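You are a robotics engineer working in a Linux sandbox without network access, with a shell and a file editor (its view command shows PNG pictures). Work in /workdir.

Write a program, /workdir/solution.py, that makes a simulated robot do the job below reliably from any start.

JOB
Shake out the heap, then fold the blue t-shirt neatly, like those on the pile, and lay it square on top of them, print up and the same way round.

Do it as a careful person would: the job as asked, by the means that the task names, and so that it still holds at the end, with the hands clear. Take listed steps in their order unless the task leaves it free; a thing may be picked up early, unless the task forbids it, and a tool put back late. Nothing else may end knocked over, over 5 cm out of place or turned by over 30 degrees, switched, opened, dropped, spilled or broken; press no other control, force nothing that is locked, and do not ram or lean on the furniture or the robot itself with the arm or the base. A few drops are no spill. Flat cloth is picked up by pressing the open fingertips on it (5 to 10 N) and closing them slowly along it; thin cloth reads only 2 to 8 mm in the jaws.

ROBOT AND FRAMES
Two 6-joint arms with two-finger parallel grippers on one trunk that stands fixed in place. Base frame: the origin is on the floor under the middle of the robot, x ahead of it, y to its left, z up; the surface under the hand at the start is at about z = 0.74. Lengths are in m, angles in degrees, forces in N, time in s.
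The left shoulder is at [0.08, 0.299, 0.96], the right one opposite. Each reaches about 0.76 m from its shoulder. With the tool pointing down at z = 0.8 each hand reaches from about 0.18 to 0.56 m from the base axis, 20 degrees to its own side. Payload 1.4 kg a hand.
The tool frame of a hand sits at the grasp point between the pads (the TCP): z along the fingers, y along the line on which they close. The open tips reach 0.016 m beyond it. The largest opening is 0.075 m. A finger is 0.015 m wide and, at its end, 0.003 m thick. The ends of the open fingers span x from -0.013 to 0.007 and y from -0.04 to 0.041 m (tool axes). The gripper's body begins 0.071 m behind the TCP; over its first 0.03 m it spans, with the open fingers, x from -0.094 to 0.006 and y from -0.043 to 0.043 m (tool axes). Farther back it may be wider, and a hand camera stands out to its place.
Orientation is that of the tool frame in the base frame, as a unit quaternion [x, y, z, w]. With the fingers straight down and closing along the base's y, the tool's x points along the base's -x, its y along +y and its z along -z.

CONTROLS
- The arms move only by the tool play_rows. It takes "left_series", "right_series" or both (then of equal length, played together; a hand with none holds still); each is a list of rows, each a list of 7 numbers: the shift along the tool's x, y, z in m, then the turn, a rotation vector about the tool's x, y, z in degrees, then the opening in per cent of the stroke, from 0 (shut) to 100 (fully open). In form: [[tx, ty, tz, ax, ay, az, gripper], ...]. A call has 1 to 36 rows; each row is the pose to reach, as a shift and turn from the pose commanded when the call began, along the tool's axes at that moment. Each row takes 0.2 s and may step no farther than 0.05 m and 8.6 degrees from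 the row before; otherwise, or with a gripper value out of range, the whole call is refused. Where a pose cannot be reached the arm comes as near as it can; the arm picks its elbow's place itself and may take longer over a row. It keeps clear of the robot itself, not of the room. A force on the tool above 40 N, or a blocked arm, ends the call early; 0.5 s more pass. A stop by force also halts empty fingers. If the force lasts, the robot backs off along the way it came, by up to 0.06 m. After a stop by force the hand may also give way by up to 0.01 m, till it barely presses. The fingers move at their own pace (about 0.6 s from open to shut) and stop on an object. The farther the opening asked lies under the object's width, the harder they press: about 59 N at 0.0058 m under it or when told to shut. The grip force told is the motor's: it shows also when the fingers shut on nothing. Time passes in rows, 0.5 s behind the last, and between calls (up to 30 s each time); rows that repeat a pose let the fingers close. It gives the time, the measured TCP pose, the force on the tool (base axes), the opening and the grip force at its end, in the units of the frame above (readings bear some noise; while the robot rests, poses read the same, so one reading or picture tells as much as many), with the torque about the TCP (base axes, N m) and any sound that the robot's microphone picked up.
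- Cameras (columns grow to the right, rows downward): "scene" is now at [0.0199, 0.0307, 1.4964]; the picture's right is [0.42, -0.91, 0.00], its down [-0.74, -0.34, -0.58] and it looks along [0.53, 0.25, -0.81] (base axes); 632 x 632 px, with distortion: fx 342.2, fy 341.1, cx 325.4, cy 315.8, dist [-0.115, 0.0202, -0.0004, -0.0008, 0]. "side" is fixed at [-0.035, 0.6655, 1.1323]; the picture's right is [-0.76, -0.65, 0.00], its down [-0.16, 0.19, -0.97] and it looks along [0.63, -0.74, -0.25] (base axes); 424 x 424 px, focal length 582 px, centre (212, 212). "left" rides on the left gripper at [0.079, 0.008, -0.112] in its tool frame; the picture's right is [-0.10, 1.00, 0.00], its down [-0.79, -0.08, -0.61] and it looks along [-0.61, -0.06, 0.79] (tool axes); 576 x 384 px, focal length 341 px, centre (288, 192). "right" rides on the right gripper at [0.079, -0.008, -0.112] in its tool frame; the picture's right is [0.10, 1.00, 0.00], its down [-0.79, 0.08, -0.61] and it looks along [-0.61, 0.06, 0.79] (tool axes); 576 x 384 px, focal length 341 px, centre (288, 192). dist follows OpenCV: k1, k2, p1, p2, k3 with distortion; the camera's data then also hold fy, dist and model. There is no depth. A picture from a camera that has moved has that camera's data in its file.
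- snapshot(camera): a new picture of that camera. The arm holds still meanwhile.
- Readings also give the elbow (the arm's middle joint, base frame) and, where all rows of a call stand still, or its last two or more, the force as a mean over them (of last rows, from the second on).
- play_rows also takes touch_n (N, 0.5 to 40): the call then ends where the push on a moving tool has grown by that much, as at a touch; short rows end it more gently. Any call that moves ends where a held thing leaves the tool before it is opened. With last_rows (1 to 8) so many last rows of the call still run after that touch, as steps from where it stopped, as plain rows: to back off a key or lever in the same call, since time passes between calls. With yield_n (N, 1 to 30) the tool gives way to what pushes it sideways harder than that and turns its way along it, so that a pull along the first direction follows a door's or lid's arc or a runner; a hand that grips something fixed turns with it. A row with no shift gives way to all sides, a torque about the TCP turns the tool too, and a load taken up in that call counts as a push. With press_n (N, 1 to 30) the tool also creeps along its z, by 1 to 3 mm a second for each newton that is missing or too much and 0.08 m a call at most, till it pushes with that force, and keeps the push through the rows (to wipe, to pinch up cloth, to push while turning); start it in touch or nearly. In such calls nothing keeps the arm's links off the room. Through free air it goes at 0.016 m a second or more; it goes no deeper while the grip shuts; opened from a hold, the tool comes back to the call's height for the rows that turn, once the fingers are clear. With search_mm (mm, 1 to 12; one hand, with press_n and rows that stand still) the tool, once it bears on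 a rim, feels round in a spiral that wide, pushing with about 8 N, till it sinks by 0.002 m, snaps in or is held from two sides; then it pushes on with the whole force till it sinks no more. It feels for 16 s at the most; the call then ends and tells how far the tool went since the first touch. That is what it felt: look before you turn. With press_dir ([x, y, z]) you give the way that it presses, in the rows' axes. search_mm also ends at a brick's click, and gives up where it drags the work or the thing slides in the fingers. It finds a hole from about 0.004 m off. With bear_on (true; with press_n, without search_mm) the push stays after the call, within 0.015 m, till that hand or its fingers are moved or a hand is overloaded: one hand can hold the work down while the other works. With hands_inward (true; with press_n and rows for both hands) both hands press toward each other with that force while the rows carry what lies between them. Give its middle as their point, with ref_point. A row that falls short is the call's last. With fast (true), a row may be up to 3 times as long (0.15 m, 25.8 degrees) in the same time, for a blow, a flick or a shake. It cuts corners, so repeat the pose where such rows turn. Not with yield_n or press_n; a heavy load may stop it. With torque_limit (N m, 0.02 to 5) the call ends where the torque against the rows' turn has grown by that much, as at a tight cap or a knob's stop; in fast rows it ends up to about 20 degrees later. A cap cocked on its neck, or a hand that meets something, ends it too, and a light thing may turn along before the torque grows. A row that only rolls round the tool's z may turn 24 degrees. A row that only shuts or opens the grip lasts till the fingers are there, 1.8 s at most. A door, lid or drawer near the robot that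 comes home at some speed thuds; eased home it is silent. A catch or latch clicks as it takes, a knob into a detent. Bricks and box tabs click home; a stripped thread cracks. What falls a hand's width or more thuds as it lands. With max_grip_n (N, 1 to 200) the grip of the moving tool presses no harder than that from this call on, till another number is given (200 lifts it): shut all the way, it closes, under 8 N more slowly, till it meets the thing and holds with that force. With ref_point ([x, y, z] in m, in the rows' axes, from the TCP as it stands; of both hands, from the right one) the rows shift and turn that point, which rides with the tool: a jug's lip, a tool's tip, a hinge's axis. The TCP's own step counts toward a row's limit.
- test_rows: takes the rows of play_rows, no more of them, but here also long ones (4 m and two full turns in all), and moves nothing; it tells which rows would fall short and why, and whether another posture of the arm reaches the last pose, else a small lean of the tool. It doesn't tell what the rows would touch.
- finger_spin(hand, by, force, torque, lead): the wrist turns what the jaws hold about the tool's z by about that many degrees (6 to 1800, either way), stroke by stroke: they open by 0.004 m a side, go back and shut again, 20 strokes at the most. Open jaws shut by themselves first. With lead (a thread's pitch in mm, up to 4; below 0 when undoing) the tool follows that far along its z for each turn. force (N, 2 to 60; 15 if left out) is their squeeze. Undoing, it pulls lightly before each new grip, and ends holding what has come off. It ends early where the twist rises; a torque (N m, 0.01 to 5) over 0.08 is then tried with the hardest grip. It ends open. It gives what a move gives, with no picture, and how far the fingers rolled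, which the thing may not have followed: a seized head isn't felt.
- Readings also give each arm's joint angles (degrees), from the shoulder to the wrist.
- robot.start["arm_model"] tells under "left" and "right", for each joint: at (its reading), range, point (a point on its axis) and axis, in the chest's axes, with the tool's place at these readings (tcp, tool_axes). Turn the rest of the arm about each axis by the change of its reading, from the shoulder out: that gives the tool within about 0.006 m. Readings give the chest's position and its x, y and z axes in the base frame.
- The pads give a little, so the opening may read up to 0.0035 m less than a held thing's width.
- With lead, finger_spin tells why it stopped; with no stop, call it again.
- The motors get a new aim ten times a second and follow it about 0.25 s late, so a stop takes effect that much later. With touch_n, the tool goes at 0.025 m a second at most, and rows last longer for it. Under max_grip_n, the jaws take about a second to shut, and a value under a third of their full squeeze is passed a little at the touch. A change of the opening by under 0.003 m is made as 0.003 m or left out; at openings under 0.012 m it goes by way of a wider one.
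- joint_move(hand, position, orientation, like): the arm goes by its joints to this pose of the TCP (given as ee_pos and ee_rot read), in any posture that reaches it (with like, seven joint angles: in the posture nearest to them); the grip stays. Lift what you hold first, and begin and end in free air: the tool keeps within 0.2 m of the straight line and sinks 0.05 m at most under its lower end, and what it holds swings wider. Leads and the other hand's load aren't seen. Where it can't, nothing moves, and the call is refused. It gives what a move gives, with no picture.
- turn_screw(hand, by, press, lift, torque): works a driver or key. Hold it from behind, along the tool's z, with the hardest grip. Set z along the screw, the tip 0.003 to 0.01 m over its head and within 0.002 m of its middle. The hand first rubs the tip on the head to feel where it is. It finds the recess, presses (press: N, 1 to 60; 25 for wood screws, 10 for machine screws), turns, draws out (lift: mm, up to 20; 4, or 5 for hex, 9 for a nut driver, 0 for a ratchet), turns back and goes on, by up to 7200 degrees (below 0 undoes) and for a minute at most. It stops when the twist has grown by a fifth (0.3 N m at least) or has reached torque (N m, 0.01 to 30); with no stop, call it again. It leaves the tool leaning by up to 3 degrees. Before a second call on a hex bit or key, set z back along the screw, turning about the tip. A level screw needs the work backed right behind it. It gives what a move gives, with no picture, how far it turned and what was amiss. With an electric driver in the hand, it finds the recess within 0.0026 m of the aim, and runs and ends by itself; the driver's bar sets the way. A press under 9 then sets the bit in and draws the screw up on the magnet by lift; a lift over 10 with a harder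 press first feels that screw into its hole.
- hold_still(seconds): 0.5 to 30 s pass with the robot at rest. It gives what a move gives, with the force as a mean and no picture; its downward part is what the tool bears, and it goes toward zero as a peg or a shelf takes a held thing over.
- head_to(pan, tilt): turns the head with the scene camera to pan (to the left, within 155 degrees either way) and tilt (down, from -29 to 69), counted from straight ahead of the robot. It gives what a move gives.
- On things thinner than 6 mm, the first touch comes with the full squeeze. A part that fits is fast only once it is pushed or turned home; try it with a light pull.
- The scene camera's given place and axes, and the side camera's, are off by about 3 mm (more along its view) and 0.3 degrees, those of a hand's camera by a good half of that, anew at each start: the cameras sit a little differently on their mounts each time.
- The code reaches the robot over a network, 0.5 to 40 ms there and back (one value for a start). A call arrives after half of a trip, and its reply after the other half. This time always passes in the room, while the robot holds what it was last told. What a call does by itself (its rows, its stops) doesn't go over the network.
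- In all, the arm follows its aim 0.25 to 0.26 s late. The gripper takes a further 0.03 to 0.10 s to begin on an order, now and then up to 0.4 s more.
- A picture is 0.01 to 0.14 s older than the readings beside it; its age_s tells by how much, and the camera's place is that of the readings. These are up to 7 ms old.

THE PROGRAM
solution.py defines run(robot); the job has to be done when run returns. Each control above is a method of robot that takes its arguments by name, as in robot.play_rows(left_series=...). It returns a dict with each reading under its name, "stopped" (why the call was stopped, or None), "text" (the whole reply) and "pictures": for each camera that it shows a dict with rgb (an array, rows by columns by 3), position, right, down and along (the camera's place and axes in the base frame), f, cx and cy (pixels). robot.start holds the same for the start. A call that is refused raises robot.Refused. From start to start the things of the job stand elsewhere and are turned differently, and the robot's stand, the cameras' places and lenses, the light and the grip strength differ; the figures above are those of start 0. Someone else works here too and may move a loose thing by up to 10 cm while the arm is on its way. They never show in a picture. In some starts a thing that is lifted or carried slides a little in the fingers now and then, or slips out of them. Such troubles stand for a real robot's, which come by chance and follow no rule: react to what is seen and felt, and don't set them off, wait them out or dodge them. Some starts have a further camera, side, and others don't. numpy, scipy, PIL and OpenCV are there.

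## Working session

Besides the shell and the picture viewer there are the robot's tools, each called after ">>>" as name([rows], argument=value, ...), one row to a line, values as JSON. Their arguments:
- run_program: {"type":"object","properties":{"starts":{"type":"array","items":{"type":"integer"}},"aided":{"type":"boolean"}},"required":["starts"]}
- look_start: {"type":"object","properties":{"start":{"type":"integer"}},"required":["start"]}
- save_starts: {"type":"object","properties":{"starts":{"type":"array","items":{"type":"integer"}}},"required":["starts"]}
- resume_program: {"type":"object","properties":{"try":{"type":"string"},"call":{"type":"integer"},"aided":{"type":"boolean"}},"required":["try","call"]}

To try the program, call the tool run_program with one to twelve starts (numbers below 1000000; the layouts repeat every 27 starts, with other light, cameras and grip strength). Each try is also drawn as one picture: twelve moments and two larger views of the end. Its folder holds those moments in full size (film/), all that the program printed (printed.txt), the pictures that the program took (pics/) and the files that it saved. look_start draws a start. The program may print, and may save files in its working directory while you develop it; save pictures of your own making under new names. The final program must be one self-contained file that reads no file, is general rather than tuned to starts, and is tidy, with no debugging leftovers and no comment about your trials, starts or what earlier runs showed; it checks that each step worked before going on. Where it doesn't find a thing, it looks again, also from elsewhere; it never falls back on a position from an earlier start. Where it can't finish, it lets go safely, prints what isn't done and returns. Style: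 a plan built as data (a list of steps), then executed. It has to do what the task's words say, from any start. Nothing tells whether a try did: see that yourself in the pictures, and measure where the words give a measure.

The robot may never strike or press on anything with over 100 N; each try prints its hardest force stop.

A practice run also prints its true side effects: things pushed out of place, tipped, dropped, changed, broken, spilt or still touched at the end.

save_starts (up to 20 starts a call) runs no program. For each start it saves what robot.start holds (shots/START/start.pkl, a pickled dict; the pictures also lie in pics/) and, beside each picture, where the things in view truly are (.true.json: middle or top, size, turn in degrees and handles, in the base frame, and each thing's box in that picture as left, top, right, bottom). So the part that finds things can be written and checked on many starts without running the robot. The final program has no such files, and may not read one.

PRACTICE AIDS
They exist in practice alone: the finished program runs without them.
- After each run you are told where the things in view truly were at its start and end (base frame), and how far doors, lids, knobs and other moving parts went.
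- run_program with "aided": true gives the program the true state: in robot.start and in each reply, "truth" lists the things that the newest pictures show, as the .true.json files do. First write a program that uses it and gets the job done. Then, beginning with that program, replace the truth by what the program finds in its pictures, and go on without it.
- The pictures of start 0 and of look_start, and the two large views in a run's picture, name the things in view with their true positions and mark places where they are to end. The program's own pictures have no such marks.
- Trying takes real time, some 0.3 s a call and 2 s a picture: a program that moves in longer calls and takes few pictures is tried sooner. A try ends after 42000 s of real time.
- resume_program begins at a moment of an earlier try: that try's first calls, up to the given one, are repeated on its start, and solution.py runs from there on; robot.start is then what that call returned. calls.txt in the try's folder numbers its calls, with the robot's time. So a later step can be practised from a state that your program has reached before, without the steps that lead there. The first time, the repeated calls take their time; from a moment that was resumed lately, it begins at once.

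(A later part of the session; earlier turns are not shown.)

```bash
cd /workdir && cat dev/p2_see.py
```

```text
# ---------------------------------------------------------------- seeing

CELL, CORNER, CELLS = 0.002, np.array([0.1, -0.7]), (500, 750)
GRID = CORNER + CELL * np.stack(np.indices(CELLS), axis=-1)


def project(camera, points):
    """Pixel columns and rows of points in the base frame."""
    ray = np.asarray(points, float) - camera["position"]
    depth = np.maximum(ray @ camera["along"], 1e-3)
    x, y = ray @ camera["right"] / depth, ray @ camera["down"] / depth
    k1, k2, p1, p2, k3 = camera.get("dist", np.zeros(5))
    r2 = np.minimum(x * x + y * y, 4.0)
    scale = 1 + r2 * (k1 + r2 * (k2 + r2 * k3))
    x, y = x * scale + 2 * p1 * x * y + p2 * (r2 + 2 * x * x), y * scale + p1 * (r2 + 2 * y * y) + 2 * p2 * x * y
    return np.stack([camera["f"] * x + camera["cx"], camera.get("fy", camera["f"]) * y + camera["cy"]], axis=-1)


def sample(camera, points):
    pixels = project(camera, points).astype(np.float32)
    picture = cv2.GaussianBlur(np.ascontiguousarray(camera["rgb"]).astype(np.float32), (0, 0), 0.6)
    return cv2.remap(picture, pixels[..., 0], pixels[..., 1], cv2.INTER_LINEAR)


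def white_balance(camera):
    """Gains that give the green table top its standard colour."""
    colours = sample(camera, np.dstack([GRID, np.full(CELLS, TABLE)])[100:340:4, 250:600:4]).reshape(-1, 3)
    greens = colours[(colours[:, 1] > colours[:, 0]) & (colours[:, 1] > 1.05 * colours[:, 2])]
    return np.array([120.0, 148.0, 118.0]) / np.median(greens, axis=0) if len(greens) > 200 else np.ones(3)


def colours_in(picture, darkest=35):
    """Masks of blue cloth, yellow print, white and green table top."""
    r, g, b = np.moveaxis(picture, -1, 0)
    return {"blue": (b > 1.04 * g) & (b > 1.28 * r) & (b > 22),
            "yellow": (r > 1.5 * b) & (g > 1.45 * b) & (r > 0.82 * g) & (r > 80),
            "white": (g < 1.1 * r) & (np.minimum(np.minimum(r, g), b) > 105),
            "green": (g > 1.1 * r) & (g > 1.06 * b) & (g > darkest)}


def colours_at(camera, points):
    return colours_in(sample(camera, points) * white_balance(camera))


def from_above(camera, z):
    return colours_at(camera, np.dstack([GRID, np.full(CELLS, z)]))


def disc(radius):
    size = 2 * round(radius / CELL) + 1
    return cv2.getStructuringElement(cv2.MORPH_ELLIPSE, (size, size))


def morph(mask, operation, radius):
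    return cv2.morphologyEx(mask.astype(np.uint8), operation, disc(radius)) > 0


def area(mask):
    return mask.sum() * CELL**2


def patches(mask, least=0.002):
    """The connected parts of a mask with at least this area, largest first, their holes filled."""
    labels, count = ndimage.label(mask)
    sizes = np.bincount(labels.ravel(), minlength=count + 1)[1:] * CELL**2
    return [ndimage.binary_fill_holes(labels == k + 1) for k in np.argsort(-sizes) if sizes[k] >= least]


def hull(mask):
    filled = np.zeros(CELLS, np.uint8)
    cv2.fillConvexPoly(filled, cv2.convexHull(cv2.findNonZero(mask.astype(np.uint8))), 1)
    return filled > 0


class Shape:
    """A region of the table as seen from above."""

    def __init__(self, mask):
        self.mask, self.points, self.area = mask, GRID[mask], area(mask)
        inside, outside = (cv2.distanceTransform(m.astype(np.uint8), cv2.DIST_L2, 5) for m in (mask, ~mask))
        self.field = CELL * np.where(mask, inside - 0.5, 0.5 - outside)
        contours = cv2.findContours(mask.astype(np.uint8), cv2.RETR_EXTERNAL, cv2.CHAIN_APPROX_NONE)[0]
        self.outline = CORNER + CELL * max(contours, key=len)[:, 0, ::-1]  # has the region on its left

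    def depth(self, points):
        """How far inside the region points lie; below zero outside."""
        cells = (np.asarray(points) - CORNER) / CELL
        return ndimage.map_coordinates(self.field, cells.reshape(-1, 2).T, order=1, mode="nearest").reshape(cells.shape[:-1])

    def tip_at(self, point, radius=0.042):
        """A place to pinch, just inside the outline at a point."""
        return self.points[np.linalg.norm(self.points - point, axis=1) < radius].mean(axis=0)

    def tip_near(self, point):
        return self.tip_at(self.outline[np.argmin(np.linalg.norm(self.outline - point, axis=1))])

    def tip_toward(self, angle):
        return self.tip_at(self.points[np.argmax(self.points @ unit(angle))])

    def far_cuff(self, angle):
        """A cuff at the far end toward a heading, known by the armpit's notch beside it, or None.

        Returns its corner, and 1 if the shoulder goes on to the left from there, else -1.
        """
        cover = cv2.filter2D(self.mask.astype(np.float32), -1, disc(0.032) / disc(0.032).sum())
        bulge = 0.52 - cover[tuple(np.round((self.outline - CORNER) / CELL).astype(int).T)]
        short = (self.outline @ unit(angle)).max() - self.outline @ unit(angle)
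        found = []
        for k in np.flatnonzero((bulge == ndimage.maximum_filter1d(bulge, 25, mode="wrap")) & (bulge > 0.07) & (short < 0.04)):
            near = (k + np.arange(-90, 91)) % len(bulge)
            apart = np.linalg.norm(self.outline[near] - self.outline[k], axis=1)
            notch = (0.01 - bulge[near]).clip(0, 0.16) * (short[near] < 0.17) * np.exp(-((apart - 0.11) / 0.05) ** 2)
            found.append((min(bulge[k], 0.2) * notch.max(), k, 1 if np.argmax(notch) < 90 else -1))
        score, k, side = max(found, default=(0, 0, 0))
        log("  cuff score %.4f" % score, self.outline[k], side)  # DEV
        return (self.outline[k], side) if score > 0.009 else None

    def collar(self, frame):
        """The dip between the collar's two peaks near a frame's origin, or None."""
        outs, downs = np.arange(-0.12, 0.121, 0.002), np.arange(-0.05, 0.08, 0.001)
        top = downs[-1] - 0.001 * (self.depth(frame.at(np.stack(np.meshgrid(downs, outs), axis=-1))) / CELL + 0.5).clip(0, 1).sum(axis=1)
        peaks = ((np.roll(top, 8) + np.roll(top, -8)) / 2 - top).clip(max=0.016) * (np.abs(outs) < 0.103)
        pairs = 0.8 * np.minimum(peaks[:, None], peaks) + 0.1 * (peaks[:, None] + peaks) - 8 * (outs - outs[:, None] - 0.103) ** 2
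        middle = sum(np.unravel_index(np.argmax(pairs), pairs.shape)) // 2
        log("  collar %.1f" % (1000 * pairs.max()), top[middle], outs[middle])  # DEV
        return frame.at((top[middle], outs[middle])) if pairs.max() > 0.004 else None

    def inside_edges(self, frame, along, inset):
        """For each hand the point that lies so far inside its edge of the region, at one place along a frame."""
        own = frame.own(self.points)
        across = own[np.abs(own[:, 0] - along) < 0.015, 1]
        return {"left": frame.at((along, across.max() - inset)), "right": frame.at((along, across.min() + inset))}

    def inside_top(self, frame, out, inset):
        """The point that lies so far inside the region's upper end, at one place across a frame."""
        own = frame.own(self.points)
        return frame.at((own[np.abs(own[:, 1] - out) < 0.004, 0].min() + inset, out))

    def template(self, frame, least):
        """The part of the outline that lies beyond a point of a frame, along both its axes."""
        own = frame.own(self.outline[::10])
        return Template(*[pair for pair in zip(own, own[1:]) if np.all(pair[0] > least)])

    def box(self, near_angle):
        """Middle, heading and size of the rectangle that fits best, turned about like near_angle."""
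        angles = near_angle + np.arange(-45, 45, 0.5)
        spans = [np.percentile(to_local(0, angle, self.outline), [4, 96], axis=0) for angle in angles]
        gaps = [np.abs(to_local(0, angle, self.outline)[:, None] - span).min(axis=(1, 2)).clip(max=0.01).mean()
                for angle, span in zip(angles, spans)]
        best = int(np.argmin(gaps))
        return to_base(0, angles[best], spans[best].mean(axis=0)), angles[best], spans[best][1] - spans[best][0] + CELL


class Cloth(Shape):
    """A shirt as seen from above, with the middle of the sun in its print if that shows."""

    def __init__(self, mask, colours, z):
        super().__init__(mask)
        sun = morph(colours["yellow"] & mask, cv2.MORPH_CLOSE, 0.008)
        letters = morph(colours["white"] & (self.field > 0.01) & ~morph(sun, cv2.MORPH_DILATE, 0.008), cv2.MORPH_OPEN, 0.003)
        self.sun, self.sun_area = GRID[sun].mean(axis=0) if area(sun) > 0.001 else None, area(sun)
        self.marks = {colour: (Shape(part), z) for colour, part in (("green", mask), ("yellow", sun), ("white", letters)) if part.any()}


def cloth_in(colours, free):
    """Blue cloth together with its print."""
    large_white = morph(morph(colours["white"], cv2.MORPH_OPEN, 0.022), cv2.MORPH_DILATE, 0.02)
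    ink = colours["yellow"] | (colours["white"] & free & ~large_white)
    return morph(colours["blue"] | (morph(colours["blue"] | ink, cv2.MORPH_CLOSE, 0.008) & morph(ink, cv2.MORPH_DILATE, 0.008)),
                 cv2.MORPH_OPEN, 0.003)


def slack_between(camera, left, right):
    """By how much the cloth that hangs between two points is longer than their span."""
    drop = np.arange(-0.05, 0.35, 0.003)
    colours = colours_at(camera, (left + right) / 2 - drop[:, None, None] * [0, 0, 1])
    span, sag = distance(left, right), drop[np.argmax(colours["blue"] | colours["yellow"])]
    return math.hypot(span, 2 * max(sag, 0)) - span


def reading_error(camera, tip, marks, expected):
    """Shift and turn from where fingertips are read to where they truly lie, judged by the borders of the cloth in their own camera.

    marks gives for each colour that borders on the blue its shape on the table and its height.
    """
    def grown(mask, pixels):
        return cv2.dilate(cv2.morphologyEx(mask.astype(np.uint8), cv2.MORPH_OPEN, np.ones((7, 7))), np.ones((2 * pixels + 1,) * 2)) > 0

    def on_cloth(colour, error):
        turn = Rotation.from_rotvec(error[3:])
        eye, turned = tip + error[:3] + turn.apply(camera["position"] - tip), turn.apply(rays[colour])
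        return (eye + turned * (marks[colour][1] - eye[2]) / np.minimum(turned[:, 2:], -0.05))[:, :2]

    def misfits(error, slack):
        gaps = np.concatenate([marks[colour][0].depth(on_cloth(colour, error)) / (slack - 0.002 / rays[colour][:, 2]) for colour in rays])
        return np.append(np.sign(gaps) * np.sqrt(np.log1p(gaps**2) * 60 / max(len(gaps), 150)), (error - expected) / usual)

    colours = colours_in(cv2.GaussianBlur(camera["rgb"].astype(np.float32), (0, 0), 1.2) * white_balance(camera), darkest=60)
    colours["white"] &= ~grown(colours["yellow"], 14)
    error, usual, rays = expected, np.array([0.009, 0.009, 0.008, 0.03, 0.03, 0.03]), {}
    for colour in marks:
        rows, columns = (a[::3] for a in np.nonzero(grown(colours[colour], 1) & ~grown(colours[colour], 0) & grown(colours["blue"], 10)))
        seen = camera["along"] + (np.outer(columns - camera["cx"], camera["right"]) + np.outer(rows - camera["cy"], camera["down"])) / camera["f"]
        rays[colour] = seen / np.linalg.norm(seen, axis=1, keepdims=True)
        places = on_cloth(colour, error)
        rays[colour] = rays[colour][(np.linalg.norm(places - tip[:2], axis=1) < 0.27) & (rays[colour][:, 2] < -0.2)
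                                    & (np.abs(marks[colour][0].depth(places)) < 0.05)]
    for slack in (0.008, 0.0):
        error = least_squares(misfits, error, x_scale=usual, args=(slack,), max_nfev=25).x
    log("  located", (error[:3] * 1000).round(), np.degrees(error[3:]).round(1), "cost %.0f" % (misfits(error, 0) ** 2).sum(), [len(r) for r in rays.values()])  # DEV
    reading_error.seen = {colour: on_cloth(colour, error) for colour in rays}  # DEV
    return error.clip(-3.5 * usual, 3.5 * usual)


class Table:
    """The table top, the pile on it and the free room beside the pile."""

    def __init__(self, camera):
        colours = from_above(camera, TABLE)
        greens = patches(morph(colours["green"], cv2.MORPH_OPEN, 0.004), 0.1)
        if not greens:
            raise Trouble("the table is not in sight")
        self.top = hull(greens[0])
        self.top_depth = Shape(self.top).depth
        self.pile = self.find_pile(camera)
        if self.pile is None:
            raise Trouble("the pile is not in sight")
        taken = morph(self.top & colours["white"], cv2.MORPH_OPEN, 0.003)
        cloth = morph(cloth_in(colours, False) & self.top, cv2.MORPH_DILATE, 0.006)
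        open_top = morph((colours["green"] | cloth) & self.top & ~taken, cv2.MORPH_OPEN, 0.004)
        self.board = np.all(np.abs(to_local(*self.pile, GRID) + [0.008, 0]) < BOARD / 2 + 0.004, axis=-1)
        behind_pile = np.all(np.abs(to_local(*self.pile, GRID)) < BOARD / 2 + 0.07, axis=-1) & ~colours["green"]
        self.taken = self.board | (behind_pile & hull(self.pile_seen(cloth)))
        self.free = Shape(patches(open_top | self.taken, 0.1)[0] & ~self.taken)

    def pile_seen(self, cloth):
        return min(patches(cloth, 0.015), key=lambda patch: np.linalg.norm(GRID[patch].mean(axis=0) - self.pile[0]))

    def find_pile(self, camera):
        """Middle and collar heading of the stack of blue cloth that has a white board round it, or None."""
        colours = from_above(camera, PILE_TOP - 0.021)
        for patch in patches(cloth_in(colours, False) & morph(self.top, cv2.MORPH_DILATE, 0.03), 0.03):
            rim = morph(patch, cv2.MORPH_DILATE, 0.02) & ~patch
            sun = colours["yellow"] & patch
            if colours["white"][rim].mean() > 0.2 and area(sun) > 0.002:
                shape = Shape(patch)
                middle, angle, size = shape.box(heading(shape.points.mean(axis=0) - GRID[sun].mean(axis=0)))
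                if np.all(np.abs(size - FOLDED) < 0.04):
                    return middle + 0.002 * unit(angle), angle
        return None

    def shirt(self, camera, z, behind_arms=False):
        """The loose shirt beside the pile, or None."""
        colours = from_above(camera, z)
        room = morph(self.top, cv2.MORPH_DILATE, 0.03) & ~morph(self.taken, cv2.MORPH_DILATE, 0.004)
        parts = patches(cloth_in(colours, self.free.field > 0.012) & room, 0.002 if behind_arms else 0.008)
        parts = [part for part in parts if self.top[part].mean() > 0.5]
        return Cloth(np.any(parts, axis=0) if behind_arms else parts[0], colours, z) if parts else None

    def stack(self, camera):
        """The pile together with whatever cloth lies on it, or None."""
        colours = from_above(camera, STACK_TOP)
        parts = [part for part in patches(cloth_in(colours, False), 0.02) if area(part & self.board) > 0.01]
        return Cloth(parts[0], colours, STACK_TOP) if parts else None


class Template:
    """Stretches of outline that have the cloth on their left."""

    def __init__(self, *stretches):
        points, normals = [], []
        for a, b in np.array([pair for corners in stretches for pair in zip(corners, corners[1:])]):
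            count = max(2, round(np.linalg.norm(b - a) / 0.012))
            points += [a + (b - a) * (k + 0.5) / count for k in range(count)]
            normals += [unit(heading(b - a) + 90)] * count
        self.points, self.inward = np.array(points), np.array(normals)

    def misfit(self, shape, placings):
        """The mean gap, each at most 0.015 m, between outline and template for rows of (x, y, angle)."""
        turn, gap = np.radians(placings[:, 2:]), 0.0
        for offset in (-0.006, 0.006):
            x, y = (self.points + offset * self.inward).T
            placed = np.stack([x * np.cos(turn) - y * np.sin(turn), x * np.sin(turn) + y * np.cos(turn)], axis=-1)
            gap = gap + np.abs(shape.depth(placings[:, None, :2] + placed) - offset) / 2
        return np.minimum(gap, 0.015).mean(axis=1)

    def fit(self, shape, near_angle):
        """Misfit and placing of the best match that is turned about like near_angle."""
        return self.search(shape, GRID[::6, ::6][shape.field[::6, ::6] > 0.02], near_angle + np.arange(-36, 37, 6.0))

    def follow(self, shape, guess):
        """Misfit and placing of the best match close to a guess."""
        middles = guess.at(self.points.mean(axis=0)) + 0.008 * (np.array(list(np.ndindex(11, 11))) - 5)
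        return self.search(shape, middles, guess.angle + np.arange(-9, 10, 3.0))

    def search(self, shape, middles, angles):
        def placings(places, turns):
            return np.vstack([np.column_stack([places - to_base(0, turn, pivot), np.full(len(places), turn)]) for turn in turns])

        pivot, found = self.points.mean(axis=0), []
        trials = placings(middles, angles)
        for best in trials[np.argsort(self.misfit(shape, trials))[:4]]:
            for size in (1.0, 1.0, 0.5, 0.5, 0.25, 0.25, 0.12):
                trials = placings(to_base(best[:2], best[2], pivot) + 0.005 * size * (np.array(list(np.ndindex(3, 3))) - 1),
                                  best[2] + 2.5 * size * np.array([-1, 0, 1]))
                scores = self.misfit(shape, trials)
                best = trials[np.argmin(scores)]
            found.append((float(scores.min()), Placing(best[:2], best[2])))
        return min(found, key=lambda match: match[0])


class Placing:
    """Where the shirt's own coordinates (down from the collar, out to one side) lie on the table."""

    def __init__(self, origin, angle, side=1):
        self.origin, self.angle, self.side = np.array(origin), float(angle), float(side)

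    def at(self, points):
        return to_base(self.origin, self.angle, np.asarray(points) * [1, self.side])

    def own(self, points):
        return to_local(self.origin, self.angle, points) * [1, self.side]

    def moved(self, down, out):
        return Placing(self.at((down, out)), self.angle, self.side)

    def toward(self, other, share):
        return Placing(self.origin + share * (other.origin - self.origin), self.angle + share * (other.angle - self.angle), self.side)


BACK_NECK, COLLAR, SEAM = (0.02, 0.0), (0.0, 0.057), (0.04, 0.152)
CUFF_TOP, CUFF_LOW, ARMPIT, HEM = (0.125, 0.262), (0.21, 0.2), (0.195, 0.17), (0.47, 0.17)
LENGTH, HALF_WIDTH = HEM
BODY = Template([(0.3, -HALF_WIDTH), (LENGTH, -HALF_WIDTH), HEM, (0.3, HALF_WIDTH)])
SUN = (0.175, 0.0)
NEAR_PART = Template([(0.027, 0.12), COLLAR, BACK_NECK, (0.0, -0.057), (0.036, -0.14)],
                     [(0.24, -HALF_WIDTH), (LENGTH, -HALF_WIDTH), (LENGTH, 0.08)])
CREASE = 0.1
ONE_SIDE = Template([(LENGTH, -0.08), (LENGTH, 0.08)], [(0.45, CREASE), (0.04, CREASE)], [COLLAR, BACK_NECK, (0.0, -0.057)])
```

```bash
cd /workdir && sed -n 1,380p dev/p3_job.py
```

```text
# ---------------------------------------------------------------- the job

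PARK = {"left": np.array([0.17, 0.55, 0.965, 60, 5, 0]), "right": np.array([0.17, -0.55, 0.965, -60, 5, 0])}
STRIP_WIDTH, PACKET_HEADING, SHOULDER_REACH = 0.21, -15, 0.615
# Rows of the swing that lays the shirt out: place along the shirt, height, and share of the hands' turn.
FLING = [(0.34, 0.54, 0), (0.22, 0.53, 0), (0.1, 0.53, 0), (0.1, 0.515, 0), (0.1, 0.43, 0.03), (0.165, 0.33, 0.16), (0.24, 0.26, 0.3),
         (0.3, 0.2, 0.44), (0.35, 0.145, 0.58), (0.39, 0.095, 0.72), (0.42, 0.055, 0.85), (0.44, 0.028, 0.95), (0.452, 0.012, 1)]
# Waypoints for turning the shirt over by a held line: way still to go, height, and bank of the hands.
TURN_OVER = [(0.44, 0.43, 15), (0.36, 0.35, 15), (0.15, 0.165, 15), (0.06, 0.08, 15), (0.0, 0.012, 15)]
TURN_FOLDED = [(0.4, 0.385, 15), (0.3, 0.29, 15), (0.15, 0.165, 15), (0.06, 0.08, 15), (0.0, 0.012, 15)]
SCOOP_BANK, ALL_LAYERS, REAL_BITE, SIDE = 62, 0.0054, 0.027, {"left": 1, "right": -1}
DRAWS = np.arange(0.04, 0.125, 0.01)


def at_height(pose, z):
    return np.array([*pose[:2], z, *pose[3:]])


def arm_swing(hand, point):
    return Rotation.from_euler("z", heading(point[:2] - SHOULDER[hand][:2]), degrees=True)


def along_crease(points, angle, height, bank):
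    """Poses of hands that face each other and hold a ridge that runs along a heading."""
    return {hand: np.array([*points[hand], TABLE + np.broadcast_to(height, 2)[k], angle + 180 * k, 5, bank * (1 - 2 * k)]) for k, hand in enumerate(HANDS)}


def lying(hand, point, z, angle, bank=SCOOP_BANK):
    """A pose with the fingers pointing along a heading, one above the other."""
    return np.array([*point, z, angle + 90 * SIDE[hand], 0, -bank * SIDE[hand]])


def within_reach(hand, point, reach=0.776):
    away = point - SHOULDER[hand][:2]
    return point - max(0, np.linalg.norm(away) - reach) * unit(heading(away))


def roomiest(table, side, angles, on_table, in_reach, nearest=0.24):
    """The placing that best keeps some points on the free table top and others within a hand's reach."""
    x, y, angle = (a.ravel() for a in np.meshgrid(np.arange(0.22, 0.6, 0.008), np.arange(-0.24, 0.56, 0.008), angles))
    cos, sin = np.cos(np.radians(angle)), np.sin(np.radians(angle))

    def placed(point):
        return np.stack([x + point[0] * cos - side * point[1] * sin, y + point[0] * sin + side * point[1] * cos], axis=-1)

    margins = [table.free.depth(placed(point)) for point in on_table]
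    for hand, point, reach in in_reach:
        margins += [reach - np.linalg.norm(placed(point) - SHOULDER[hand][:2], axis=1), placed(point)[:, 0] - nearest]
    best = int(np.argmin(np.exp(-np.array(margins).clip(-0.3) / 0.012).sum(axis=0)))
    log("  station", x[best], y[best], angle[best], np.array(margins)[:, best])  # DEV
    return Placing((x[best], y[best]), angle[best], side)


class Job:
    def __init__(self, robot):
        self.robot, self.arms = robot, Arms(robot)
        self.table = self.spreading = self.flat = self.face_down = self.strip = None
        self.view = self.shirt = self.hem_toward = self.bare_pile = self.sun_due = None
        self.shaken, self.layings, self.draws, self.scoops = False, 0, 0, 0
        self.let_go_at, self.errors_seen = [], {hand: [np.zeros(6)] for hand in HANDS}

    # ------------------------------------------------------------ looking

    def picture(self, tag="", camera="scene"):
        reply = self.robot.snapshot(camera=camera)
        log_look(reply, tag)  # DEV
        return reply["pictures"][camera]

    def park(self):
        arms = self.arms
        hands = [hand for hand in HANDS if distance(arms.pose[hand][:3], PARK[hand][:3]) > 0.02]
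        if hands:
            arms.play({hand: [(arms.shifted(hand, up=max(0, 0.88 - arms.pose[hand][2])), None), (PARK[hand], 50)]
                       for hand in hands}, speed=0.55)
        for hand in sorted(arms.unsure):
            arms.anchor(hand)

    def lay_out(self, table):
        """Chooses where to spread the shirt and where to fold it."""
        self.table, self.arms.pile = table, table.pile
        self.spreading = roomiest(
            table, -1, np.arange(70, 135, 3.0),
            [(0, -0.02), (0.54, -0.02), (-0.02, 0.2), (0.57, 0.2), (0.06, 0.39), (0.47, 0.39), (0.6, 0.14)],
            [("right", (0, 0), PINCH_REACH), ("left", (0.54, 0), PINCH_REACH), ("left", (0.14, 0.33), PINCH_REACH),
             ("left", (0.42, 0.33), PINCH_REACH), ("right", (0.1, 0.27), PINCH_REACH), ("right", (0, 0.4), 0.78)])
        self.flat = roomiest(
            table, 1, np.arange(-110, -55, 2.0),
            [(0.04, -0.152), (0.14, -0.18), (LENGTH + 0.015, -HALF_WIDTH), (LENGTH + 0.015, 0), (LENGTH, HALF_WIDTH), CUFF_TOP, CUFF_LOW],
            [("left", (0.44, 0.14), 0.685), ("right", (0.04, -0.12), 0.72), ("right", (0.46, -0.12), 0.5), ("right", (0.48, 0.19), 0.73)])
        self.strip = roomiest(
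            table, 1, np.arange(-100, -40, 2.0),
            [(0, -0.11), (LENGTH - 0.01, 0.17), (LENGTH - 0.01, 0.08), (LENGTH - 0.01, 0), (LENGTH - 0.01, -0.1), (0.13, -0.16)],
            [("right", (0.035, -0.08), 0.66), ("right", (0.45, 0.16), 0.69), ("left", (0.36, 0.075), 0.61), ("left", (0.14, -0.195), 0.6)])
        cuffs = [self.strip.at((0.13, out - 0.272)) for out in DRAWS]
        cramped = sum(cuff[0] < 0.23 or table.top_depth(cuff) < 0.015 for cuff in cuffs[:-1])
        hem_room = table.free.depth(self.strip.at((LENGTH + 0.015, DRAWS[cramped] + CREASE)))
        self.face_down = self.strip.moved(np.clip(hem_room, -0.035, 0), DRAWS[cramped])
        log("  pile", table.pile)  # DEV

    def look(self):
        """Takes the hands out of the way and looks for the shirt, and whether the pile is where it was."""
        self.park()
        self.view, self.shirt = self.picture(), None
        pile = self.table.find_pile(self.view) if self.sun_due is None else None
        if pile and distance(pile[0], self.table.pile[0]) > 0.015:
            self.lay_out(Table(self.view))
        elif pile:
            self.table.pile = pile
        shirt = self.table.shirt(self.view, TABLE)
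        self.shirt = shirt and self.table.shirt(self.view, TABLE + min(0.0007 / shirt.area, 0.012))

    # ------------------------------------------------------------ holding cloth

    def spot(self, hand, target):
        """The place nearest to a target where a hand can pinch the shirt."""
        shirt = self.shirt
        inside = np.clip(shirt.depth(target) - CELL, 0.006, 0.016) if shirt.depth(target) > 0.008 else 0.016
        points = shirt.points[(shirt.field[shirt.mask] > inside) & (self.table.top_depth(shirt.points) > 0.016)]
        out_of_reach = (np.linalg.norm(points - SHOULDER[hand][:2], axis=1) > PINCH_REACH + 0.01) | (points[:, 0] < 0.21)
        return points[np.argmin(np.linalg.norm(points - target, axis=1) + out_of_reach)]

    def grips(self, points, leans=None, errors=None, level=TABLE, turn=0):
        """Poses in which the hands can pinch at these points, or None."""
        wishes = {}
        for hand, point in points.items():
            away = point - SHOULDER[hand][:2]
            far = max(0.0, np.linalg.norm(away) - 0.42)
            wishes[hand] = facing(hand, point - (0.004 + 0.2 * far**2) * unit(heading(away)), level - 0.012 - 0.06 * far)
            if leans:
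                wishes[hand][3:5] = leans[hand]
            x, y, z = errors[hand] if errors else self.expected_error(hand, point)[:3]
            wishes[hand][:4] -= [x, y, max(0.6 * z, -0.005), math.copysign(turn, wishes[hand][3] - heading(away) + SIDE[hand])]
        poses, gap = self.arms.resolved(wishes)
        log("  grips", points, poses, round(gap, 3))  # DEV
        in_reach = all(distance(poses[hand][:2], wishes[hand][:2]) < 0.02 for hand in poses)
        return poses if in_reach and gap > 0.015 and min(map(self.table.top_depth, points.values())) > 0.012 else None

    def sight(self, poses, z=0.79):
        """Holds the hands over these poses; returns how far their cameras show them to be from their readings."""
        if poses is None:
            raise Trouble("the cloth is out of reach")
        self.arms.play({hand: [(at_height(poses[hand], z + up), 50) for up in (0.06, 0.02, 0)] + [(None, None)] for hand in poses}, speed=0.5)
        return {hand: self.sighted_error(hand, self.shirt.marks) for hand in poses}

    def expected_error(self, hand, point):
        """Shift and turn by which a hand's reading is likely to be off over a point, from the errors seen so far."""
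        return arm_swing(hand, point).apply(np.median(self.errors_seen[hand], axis=0).reshape(2, 3)).ravel()

    def sighted_error(self, hand, marks):
        tip = self.arms.position(hand)
        error = reading_error(self.picture("sight", hand), tip, marks, self.expected_error(hand, tip))
        self.errors_seen[hand].append(arm_swing(hand, tip).inv().apply(error.reshape(2, 3)).ravel())
        return error[:3]

    def pinch(self, points, leans=None, errors=None, level=TABLE):
        """Presses the open fingertips on the cloth and closes them along it; a hand that misses tries farther in."""
        arms, middle = self.arms, self.shirt.points.mean(axis=0)
        for attempt in range(3):
            poses = self.grips(points, leans, errors, level, turn=attempt * (12 if leans else 35))
            if poses is None:
                raise Trouble("the cloth is out of reach")
            if any(arms.pose[hand][2] > level + 0.06 for hand in poses):
                arms.play({hand: [(at_height(pose, level + up), 50) for up in (0.11, 0.07)] for hand, pose in poses.items()}, speed=0.5)
            elif attempt:
                arms.play({hand: [(at_height(arms.pose[hand], level + 0.04), 50)] for hand in poses})
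            arms.play({hand: [(at_height(pose, level + up), 50 + 15 * attempt) for up in (0.05, 0.03, 0.01, -0.003, pose[2] - level - 0.006 * attempt)]
                       + [(None, None), (None, 0)] for hand, pose in poses.items()})
            points = {hand: point + 0.014 * unit(heading(middle - point)) for hand, point in points.items() if not arms.holds(hand)}
            if not points:
                return
            log("  MISS", list(points))  # DEV
            for hand in points: self.picture("missed", hand)  # DEV
        raise Trouble("the fingers catch no cloth")

    def pinch_exactly(self, points, leans=None):
        errors = self.sight(self.grips(points, leans))
        self.pinch(points, leans, errors)
        for hand in points: self.picture("pinched", hand)  # DEV
        return errors

    def scoop(self, edges, angles, bite):
        """Slides each hand's lower finger along a heading under a point of an edge, grips all layers and draws the edge back out.

        Returns where the fingertips then are.
        """
        def play(rows):
            arms.play({hand: [(lying(hand, edges[hand] + way * unit(angles[hand]) - errors[hand][:2], level[hand] + height, angles[hand]), opening)
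                              for way, height, opening in rows] for hand in edges})

        arms, errors = self.arms, {hand: self.expected_error(hand, edges[hand])[:3] for hand in edges}
        arms.play({hand: [(lying(hand, edges[hand], 0.86, angles[hand]), 60)] for hand in edges}, speed=0.5)
        level = {hand: TABLE - errors[hand][2] for hand in edges}
        play([(-0.018, height, 60) for height in (0.06, 0.04, 0.022, 0.012, 0.01)])
        self.touch_down(list(edges))
        level = {hand: arms.position(hand)[2] - 0.02 for hand in edges}
        play([(share * (bite - 0.006), 0.005, 60) for share in (0, 0.33, 0.67, 1, 1)]
             + [(bite, height, opening) for height, opening in ((0.0, 55), (-0.005, 35), (-0.008, 15), (-0.008, 0), (-0.008, 0))])
        tips = {hand: (arms.position(hand) + errors[hand])[:2] - (bite - REAL_BITE) * unit(angles[hand]) for hand in edges}
        play([(REAL_BITE, 0.016, 0)] * 2)
        return tips

    def touch_down(self, hands):
        """Lowers each hand step by step till it sinks no more."""
        arms = self.arms
        for _ in range(4):
            heights = {hand: arms.position(hand)[2] for hand in hands}
            arms.play({hand: [(arms.shifted(hand, up=-0.007), None)] for hand in hands})
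            hands = [hand for hand in hands if arms.position(hand)[2] < heights[hand] - 0.003]
            if not hands:
                return

    def slip_out(self, angles, up=0.012):
        """Opens the fingers that scooped an edge, raises them a little and draws them out along these headings."""
        arms = self.arms
        arms.play({hand: [(arms.pose[hand] + [*(out * unit(angle)), height, 0, 0, 0], opening)
                          for out, height, opening in ((0, up / 2, 0), (0, up, 30), (0, up, 30), (0.005, up, 30), (0.025, up, 30), (0.06, up, 30), (0.08, up + 0.04, 30))]
                   for hand, angle in angles.items()})

    def check_hold(self, hands):
        for hand in hands:
            if not self.arms.holds(hand):
                raise Trouble(f"the {hand} hand has lost the cloth")

    def release(self, hands, press=0.0):
        """Opens the fingers, smoothing the pinched cloth out if they press on it, and draws them off it."""
        arms = self.arms
        self.let_go_at = [arms.position(hand)[:2] for hand in hands]
        arms.play({hand: [(arms.shifted(hand, up=-press), None), (None, 50), (arms.shifted(hand, back=0.025), None),
                          (arms.shifted(hand, up=0.025, back=0.045), None)] for hand in hands})

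    def brush_off(self, angle, way):
        """Opens the fingers at the end of a fold and goes on along a heading, so that the edge falls that way."""
        arms = self.arms
        arms.play({hand: [(None, 40)] + [(arms.pose[hand] + [*(ahead * unit(angle)), up, 0, 0, 0], None) for ahead, up in way] for hand in HANDS})

    def comb(self, frame, length, error):
        """Passes the open left hand just above the folded cloth, along a frame up to its origin, so that a raised edge falls flat."""
        def over(along, height):
            return np.array([*frame.at((along, 0)), TABLE + height, frame.angle, 30, 0]) - [*error, 0, 0, 0]

        arms = self.arms
        arms.play({"right": [(arms.shifted("right", up=0.07), None), (PARK["right"], 50)]}, speed=0.55)
        arms.play({"left": [(over(along, height), 90) for along, height in ((-length / 2, 0.09), (-length, 0.08), (-length, 0.034))]})
        height = 0.027 + arms.pose["left"][2] - arms.position("left")[2]
        arms.play({"left": [(over(along, height + up), None) for along, up in ((0.01 - length, 0), (0, 0), (0.004, 0.06))]}, speed=0.15)

    def shake(self, hands):
        arms = self.arms
        arms.play({hand: [(arms.shifted(hand, up=-0.09), None), (arms.pose[hand], None)] * 2 + [(None, None)] for hand in hands}, speed=0.65)
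        self.check_hold(hands)

    def carry(self, stages, speed):
        self.arms.play({hand: [(stage[hand], None) for stage in stages] for hand in stages[0]}, speed=speed)

    def catch_up(self, down=0.0):
        """Moves the hands on by what they trail their commands along the table, then lowers them."""
        arms = self.arms
        lag = {hand: (arms.pose[hand][:2] - arms.position(hand)[:2]).clip(-0.02, 0.02) for hand in HANDS}
        self.carry([{hand: arms.pose[hand] + [*lag[hand], -drop, 0, 0, 0] for hand in HANDS} for drop in sorted({0, down})], speed=0.1)

    def lay_line(self):
        """Lifts the shirt with the left hand, shakes it and lays it down at full length, the held point to the right."""
        def over(along, z, tilt):
            return {"left": facing("left", self.spreading.at((along, 0.14)), z, tilt)}

        lift = max(0.0, 0.87 - self.arms.pose["left"][2])
        self.carry([{"left": self.arms.shifted("left", up=lift)}, over(0.46, 1.36, 80)], speed=0.5)
        self.shake(["left"])
        self.carry([over(0.58, 1.33, 80), over(0.01, 0.765, 10)], speed=0.33)
        self.release(["left"])
        self.hem_toward, self.layings = None, 0

    def lay_across(self, ends):
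        """Lifts the shirt by two ends, pulls it taut, shakes it and draws it over the table toward the robot."""
        def across(out=0.22, z=1.2, tilt=70):
            start = max(0.0, (0.5 - span) / 2)
            return {hand: facing(hand, self.spreading.at((along, out)), z, tilt) for hand, along in zip(HANDS, (start + span, start))}

        arms = self.arms
        self.pinch(ends)
        span = min(0.5, distance(*map(arms.position, HANDS)) - 0.01)
        self.carry([{hand: arms.shifted(hand, up=0.1) for hand in HANDS}, across()], speed=0.4)
        for _ in range(4):
            self.check_hold(HANDS)
            slack = slack_between(self.picture("held"), *map(arms.position, HANDS))
            log("  span %.3f slack %.3f" % (span, slack))  # DEV
            if slack < 0.002 or span >= 0.56:
                break
            span = min(0.56, span + float(np.clip(slack, 0.01, 0.12)))
            self.carry([across()], speed=0.225)
            if slack < 0.02:
                break
        self.shake(HANDS)
        hang = TABLE + (0.35 if span > 0.45 else 0.43)
        self.carry([across(0.44, hang + 0.06, 80), across(0.43, hang - 0.02, 75), across(0.0, TABLE + 0.145, 35), across(0.0, 0.752, 8)], speed=0.3)
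        self.release(HANDS)
        self.hem_toward = self.spreading.angle - 90

    def lay_by_hem(self, corners):
        """Lifts the shirt by its hem, shakes it, swings it out and draws it flat over the folding place."""
        def place(down, height, tilt=8, towards=self.flat.angle, yaws=None):
            return {hand: facing(hand, to_base(self.flat.at((down, 0)), towards, (0, side * span / 2)), TABLE + height, tilt,
                                 yaws and yaws[hand]) for hand, side in zip(HANDS, (1, -1))}

        def swung(down, height, share):
            return {hand: np.append(pose[:3], (first[hand] + share * (last[hand] - first[hand]))[3:])
                    for hand, pose in place(down, height).items()}

        arms = self.arms
        self.layings += 1
        self.pinch_exactly(corners)
        across = arms.position("left") - arms.position("right")
        span, towards = np.linalg.norm(across), wrap(heading(across) - 90)
        untwisted = {hand: arms.pose[hand][3] + self.flat.angle - towards for hand in HANDS}
        first, last = arms.resolved(place(*FLING[2][:2], 80))[0], arms.resolved(place(*FLING[-1][:2], yaws=untwisted))[0]
        turning = np.linspace(towards, self.flat.angle, 2 + int(abs(towards - self.flat.angle) / 30))[:-1]
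        self.carry([{hand: arms.shifted(hand, up=0.1) for hand in HANDS}] + [place(0.3, 0.54, 70, angle) for angle in turning]
                   + [swung(*FLING[0])], speed=0.4)
        self.shake(HANDS)
        self.carry([swung(*row) for row in FLING[1:]], speed=0.7)
        self.check_hold(HANDS)
        self.release(HANDS, press=0.018)
        self.hem_toward = self.flat.angle

    def turn_over(self, shoulder, hem, line, path):
        """Lifts the flat shirt along a line from its near shoulder to its hem and lays it down with that line on the far side."""
        def place(frame, out, height, bank):
            return along_crease({"left": frame.at((0.03, out)), "right": frame.at((0.03 + span, out))}, frame.angle, height, bank)

        arms, angle = self.arms, heading(hem - shoulder)
        self.pinch_exactly({"left": self.spot("left", shoulder), "right": self.spot("right", hem)}, {"left": (angle, 5), "right": (angle + 180, 5)})
        shoulder, hem = (arms.position(hand)[:2] for hand in HANDS)
        span, angle = distance(shoulder, hem) + 0.02, heading(hem - shoulder)
        stages = [place(line, -way, height, bank) for way, height, bank in path]
        self.carry([place(Placing(shoulder - 0.034 * unit(angle), angle), 0.01, 0.1, 10), stages[0]], speed=0.3)
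        self.check_hold(HANDS)
        self.picture("draping")  # DEV
        self.carry(stages[1:], speed=0.2)
        self.check_hold(HANDS)
        self.release(HANDS, press=0.008)
        self.hem_toward = self.flat.angle

    # ------------------------------------------------------------ choosing where to hold

    def reachable(self, tips):
        points = {hand: self.spot(hand, tip) for hand, tip in tips.items()}
        return points if all(distance(tips[hand], points[hand]) < 0.025 for hand in tips) and self.grips(points) else None

    def hem_grips(self, tolerance):
        """Points in the corners of the hem, or None."""
        shirt = self.shirt
        if self.hem_toward is None or shirt.area < 0.08:
            return None
        misfit, body = BODY.fit(shirt, self.hem_toward)
        log("  body misfit %.4f area %.3f" % (misfit, shirt.area), body.at((LENGTH, 0)), body.angle)  # DEV
        tips = {hand: shirt.tip_near(body.at((LENGTH, SIDE[hand] * HALF_WIDTH))) for hand in HANDS}
        return self.reachable(tips) if misfit < tolerance else None

    def cuff_grips(self):
        """Points at the ends of the two sleeves, when one shows at the far end and the other was just let go; or None."""
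        cuff = self.hem_toward == self.spreading.angle - 90 and self.shirt.far_cuff(self.hem_toward)
        if not cuff:
            return None
        ends = (self.let_go_at[0], cuff[0]) if cuff[1] > 0 else (cuff[0], self.let_go_at[1])
        points = self.reachable({hand: self.shirt.tip_near(end + 0.2 * (end - np.mean(ends, axis=0))) for hand, end in zip(HANDS, ends)})
        return points if points and distance(*points.values()) > 0.3 else None

    def loose_end(self):
        """Where to take the shirt next: the end that hung lowest, if that is in reach."""
        turns = (-90, 0, 90) if self.hem_toward == self.spreading.angle - 90 else (0, -90, 90) if self.hem_toward is None else (60, -60)
        points = next(filter(None, (self.reachable({"left": self.shirt.tip_toward(self.spreading.angle + turn)}) for turn in turns)), None)
        return points["left"] if points else self.spot("left", self.spreading.at((0.35, 0.15)))

    def shoulders(self, strip):
        """Points in the upper corners of the strip."""
        return {hand: self.shirt.inside_top(strip, strip.own(point)[1], 0.016) for hand, point in self.shirt.inside_edges(strip, 0.04, 0.022).items()}

    def follow(self, template, guess):
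```

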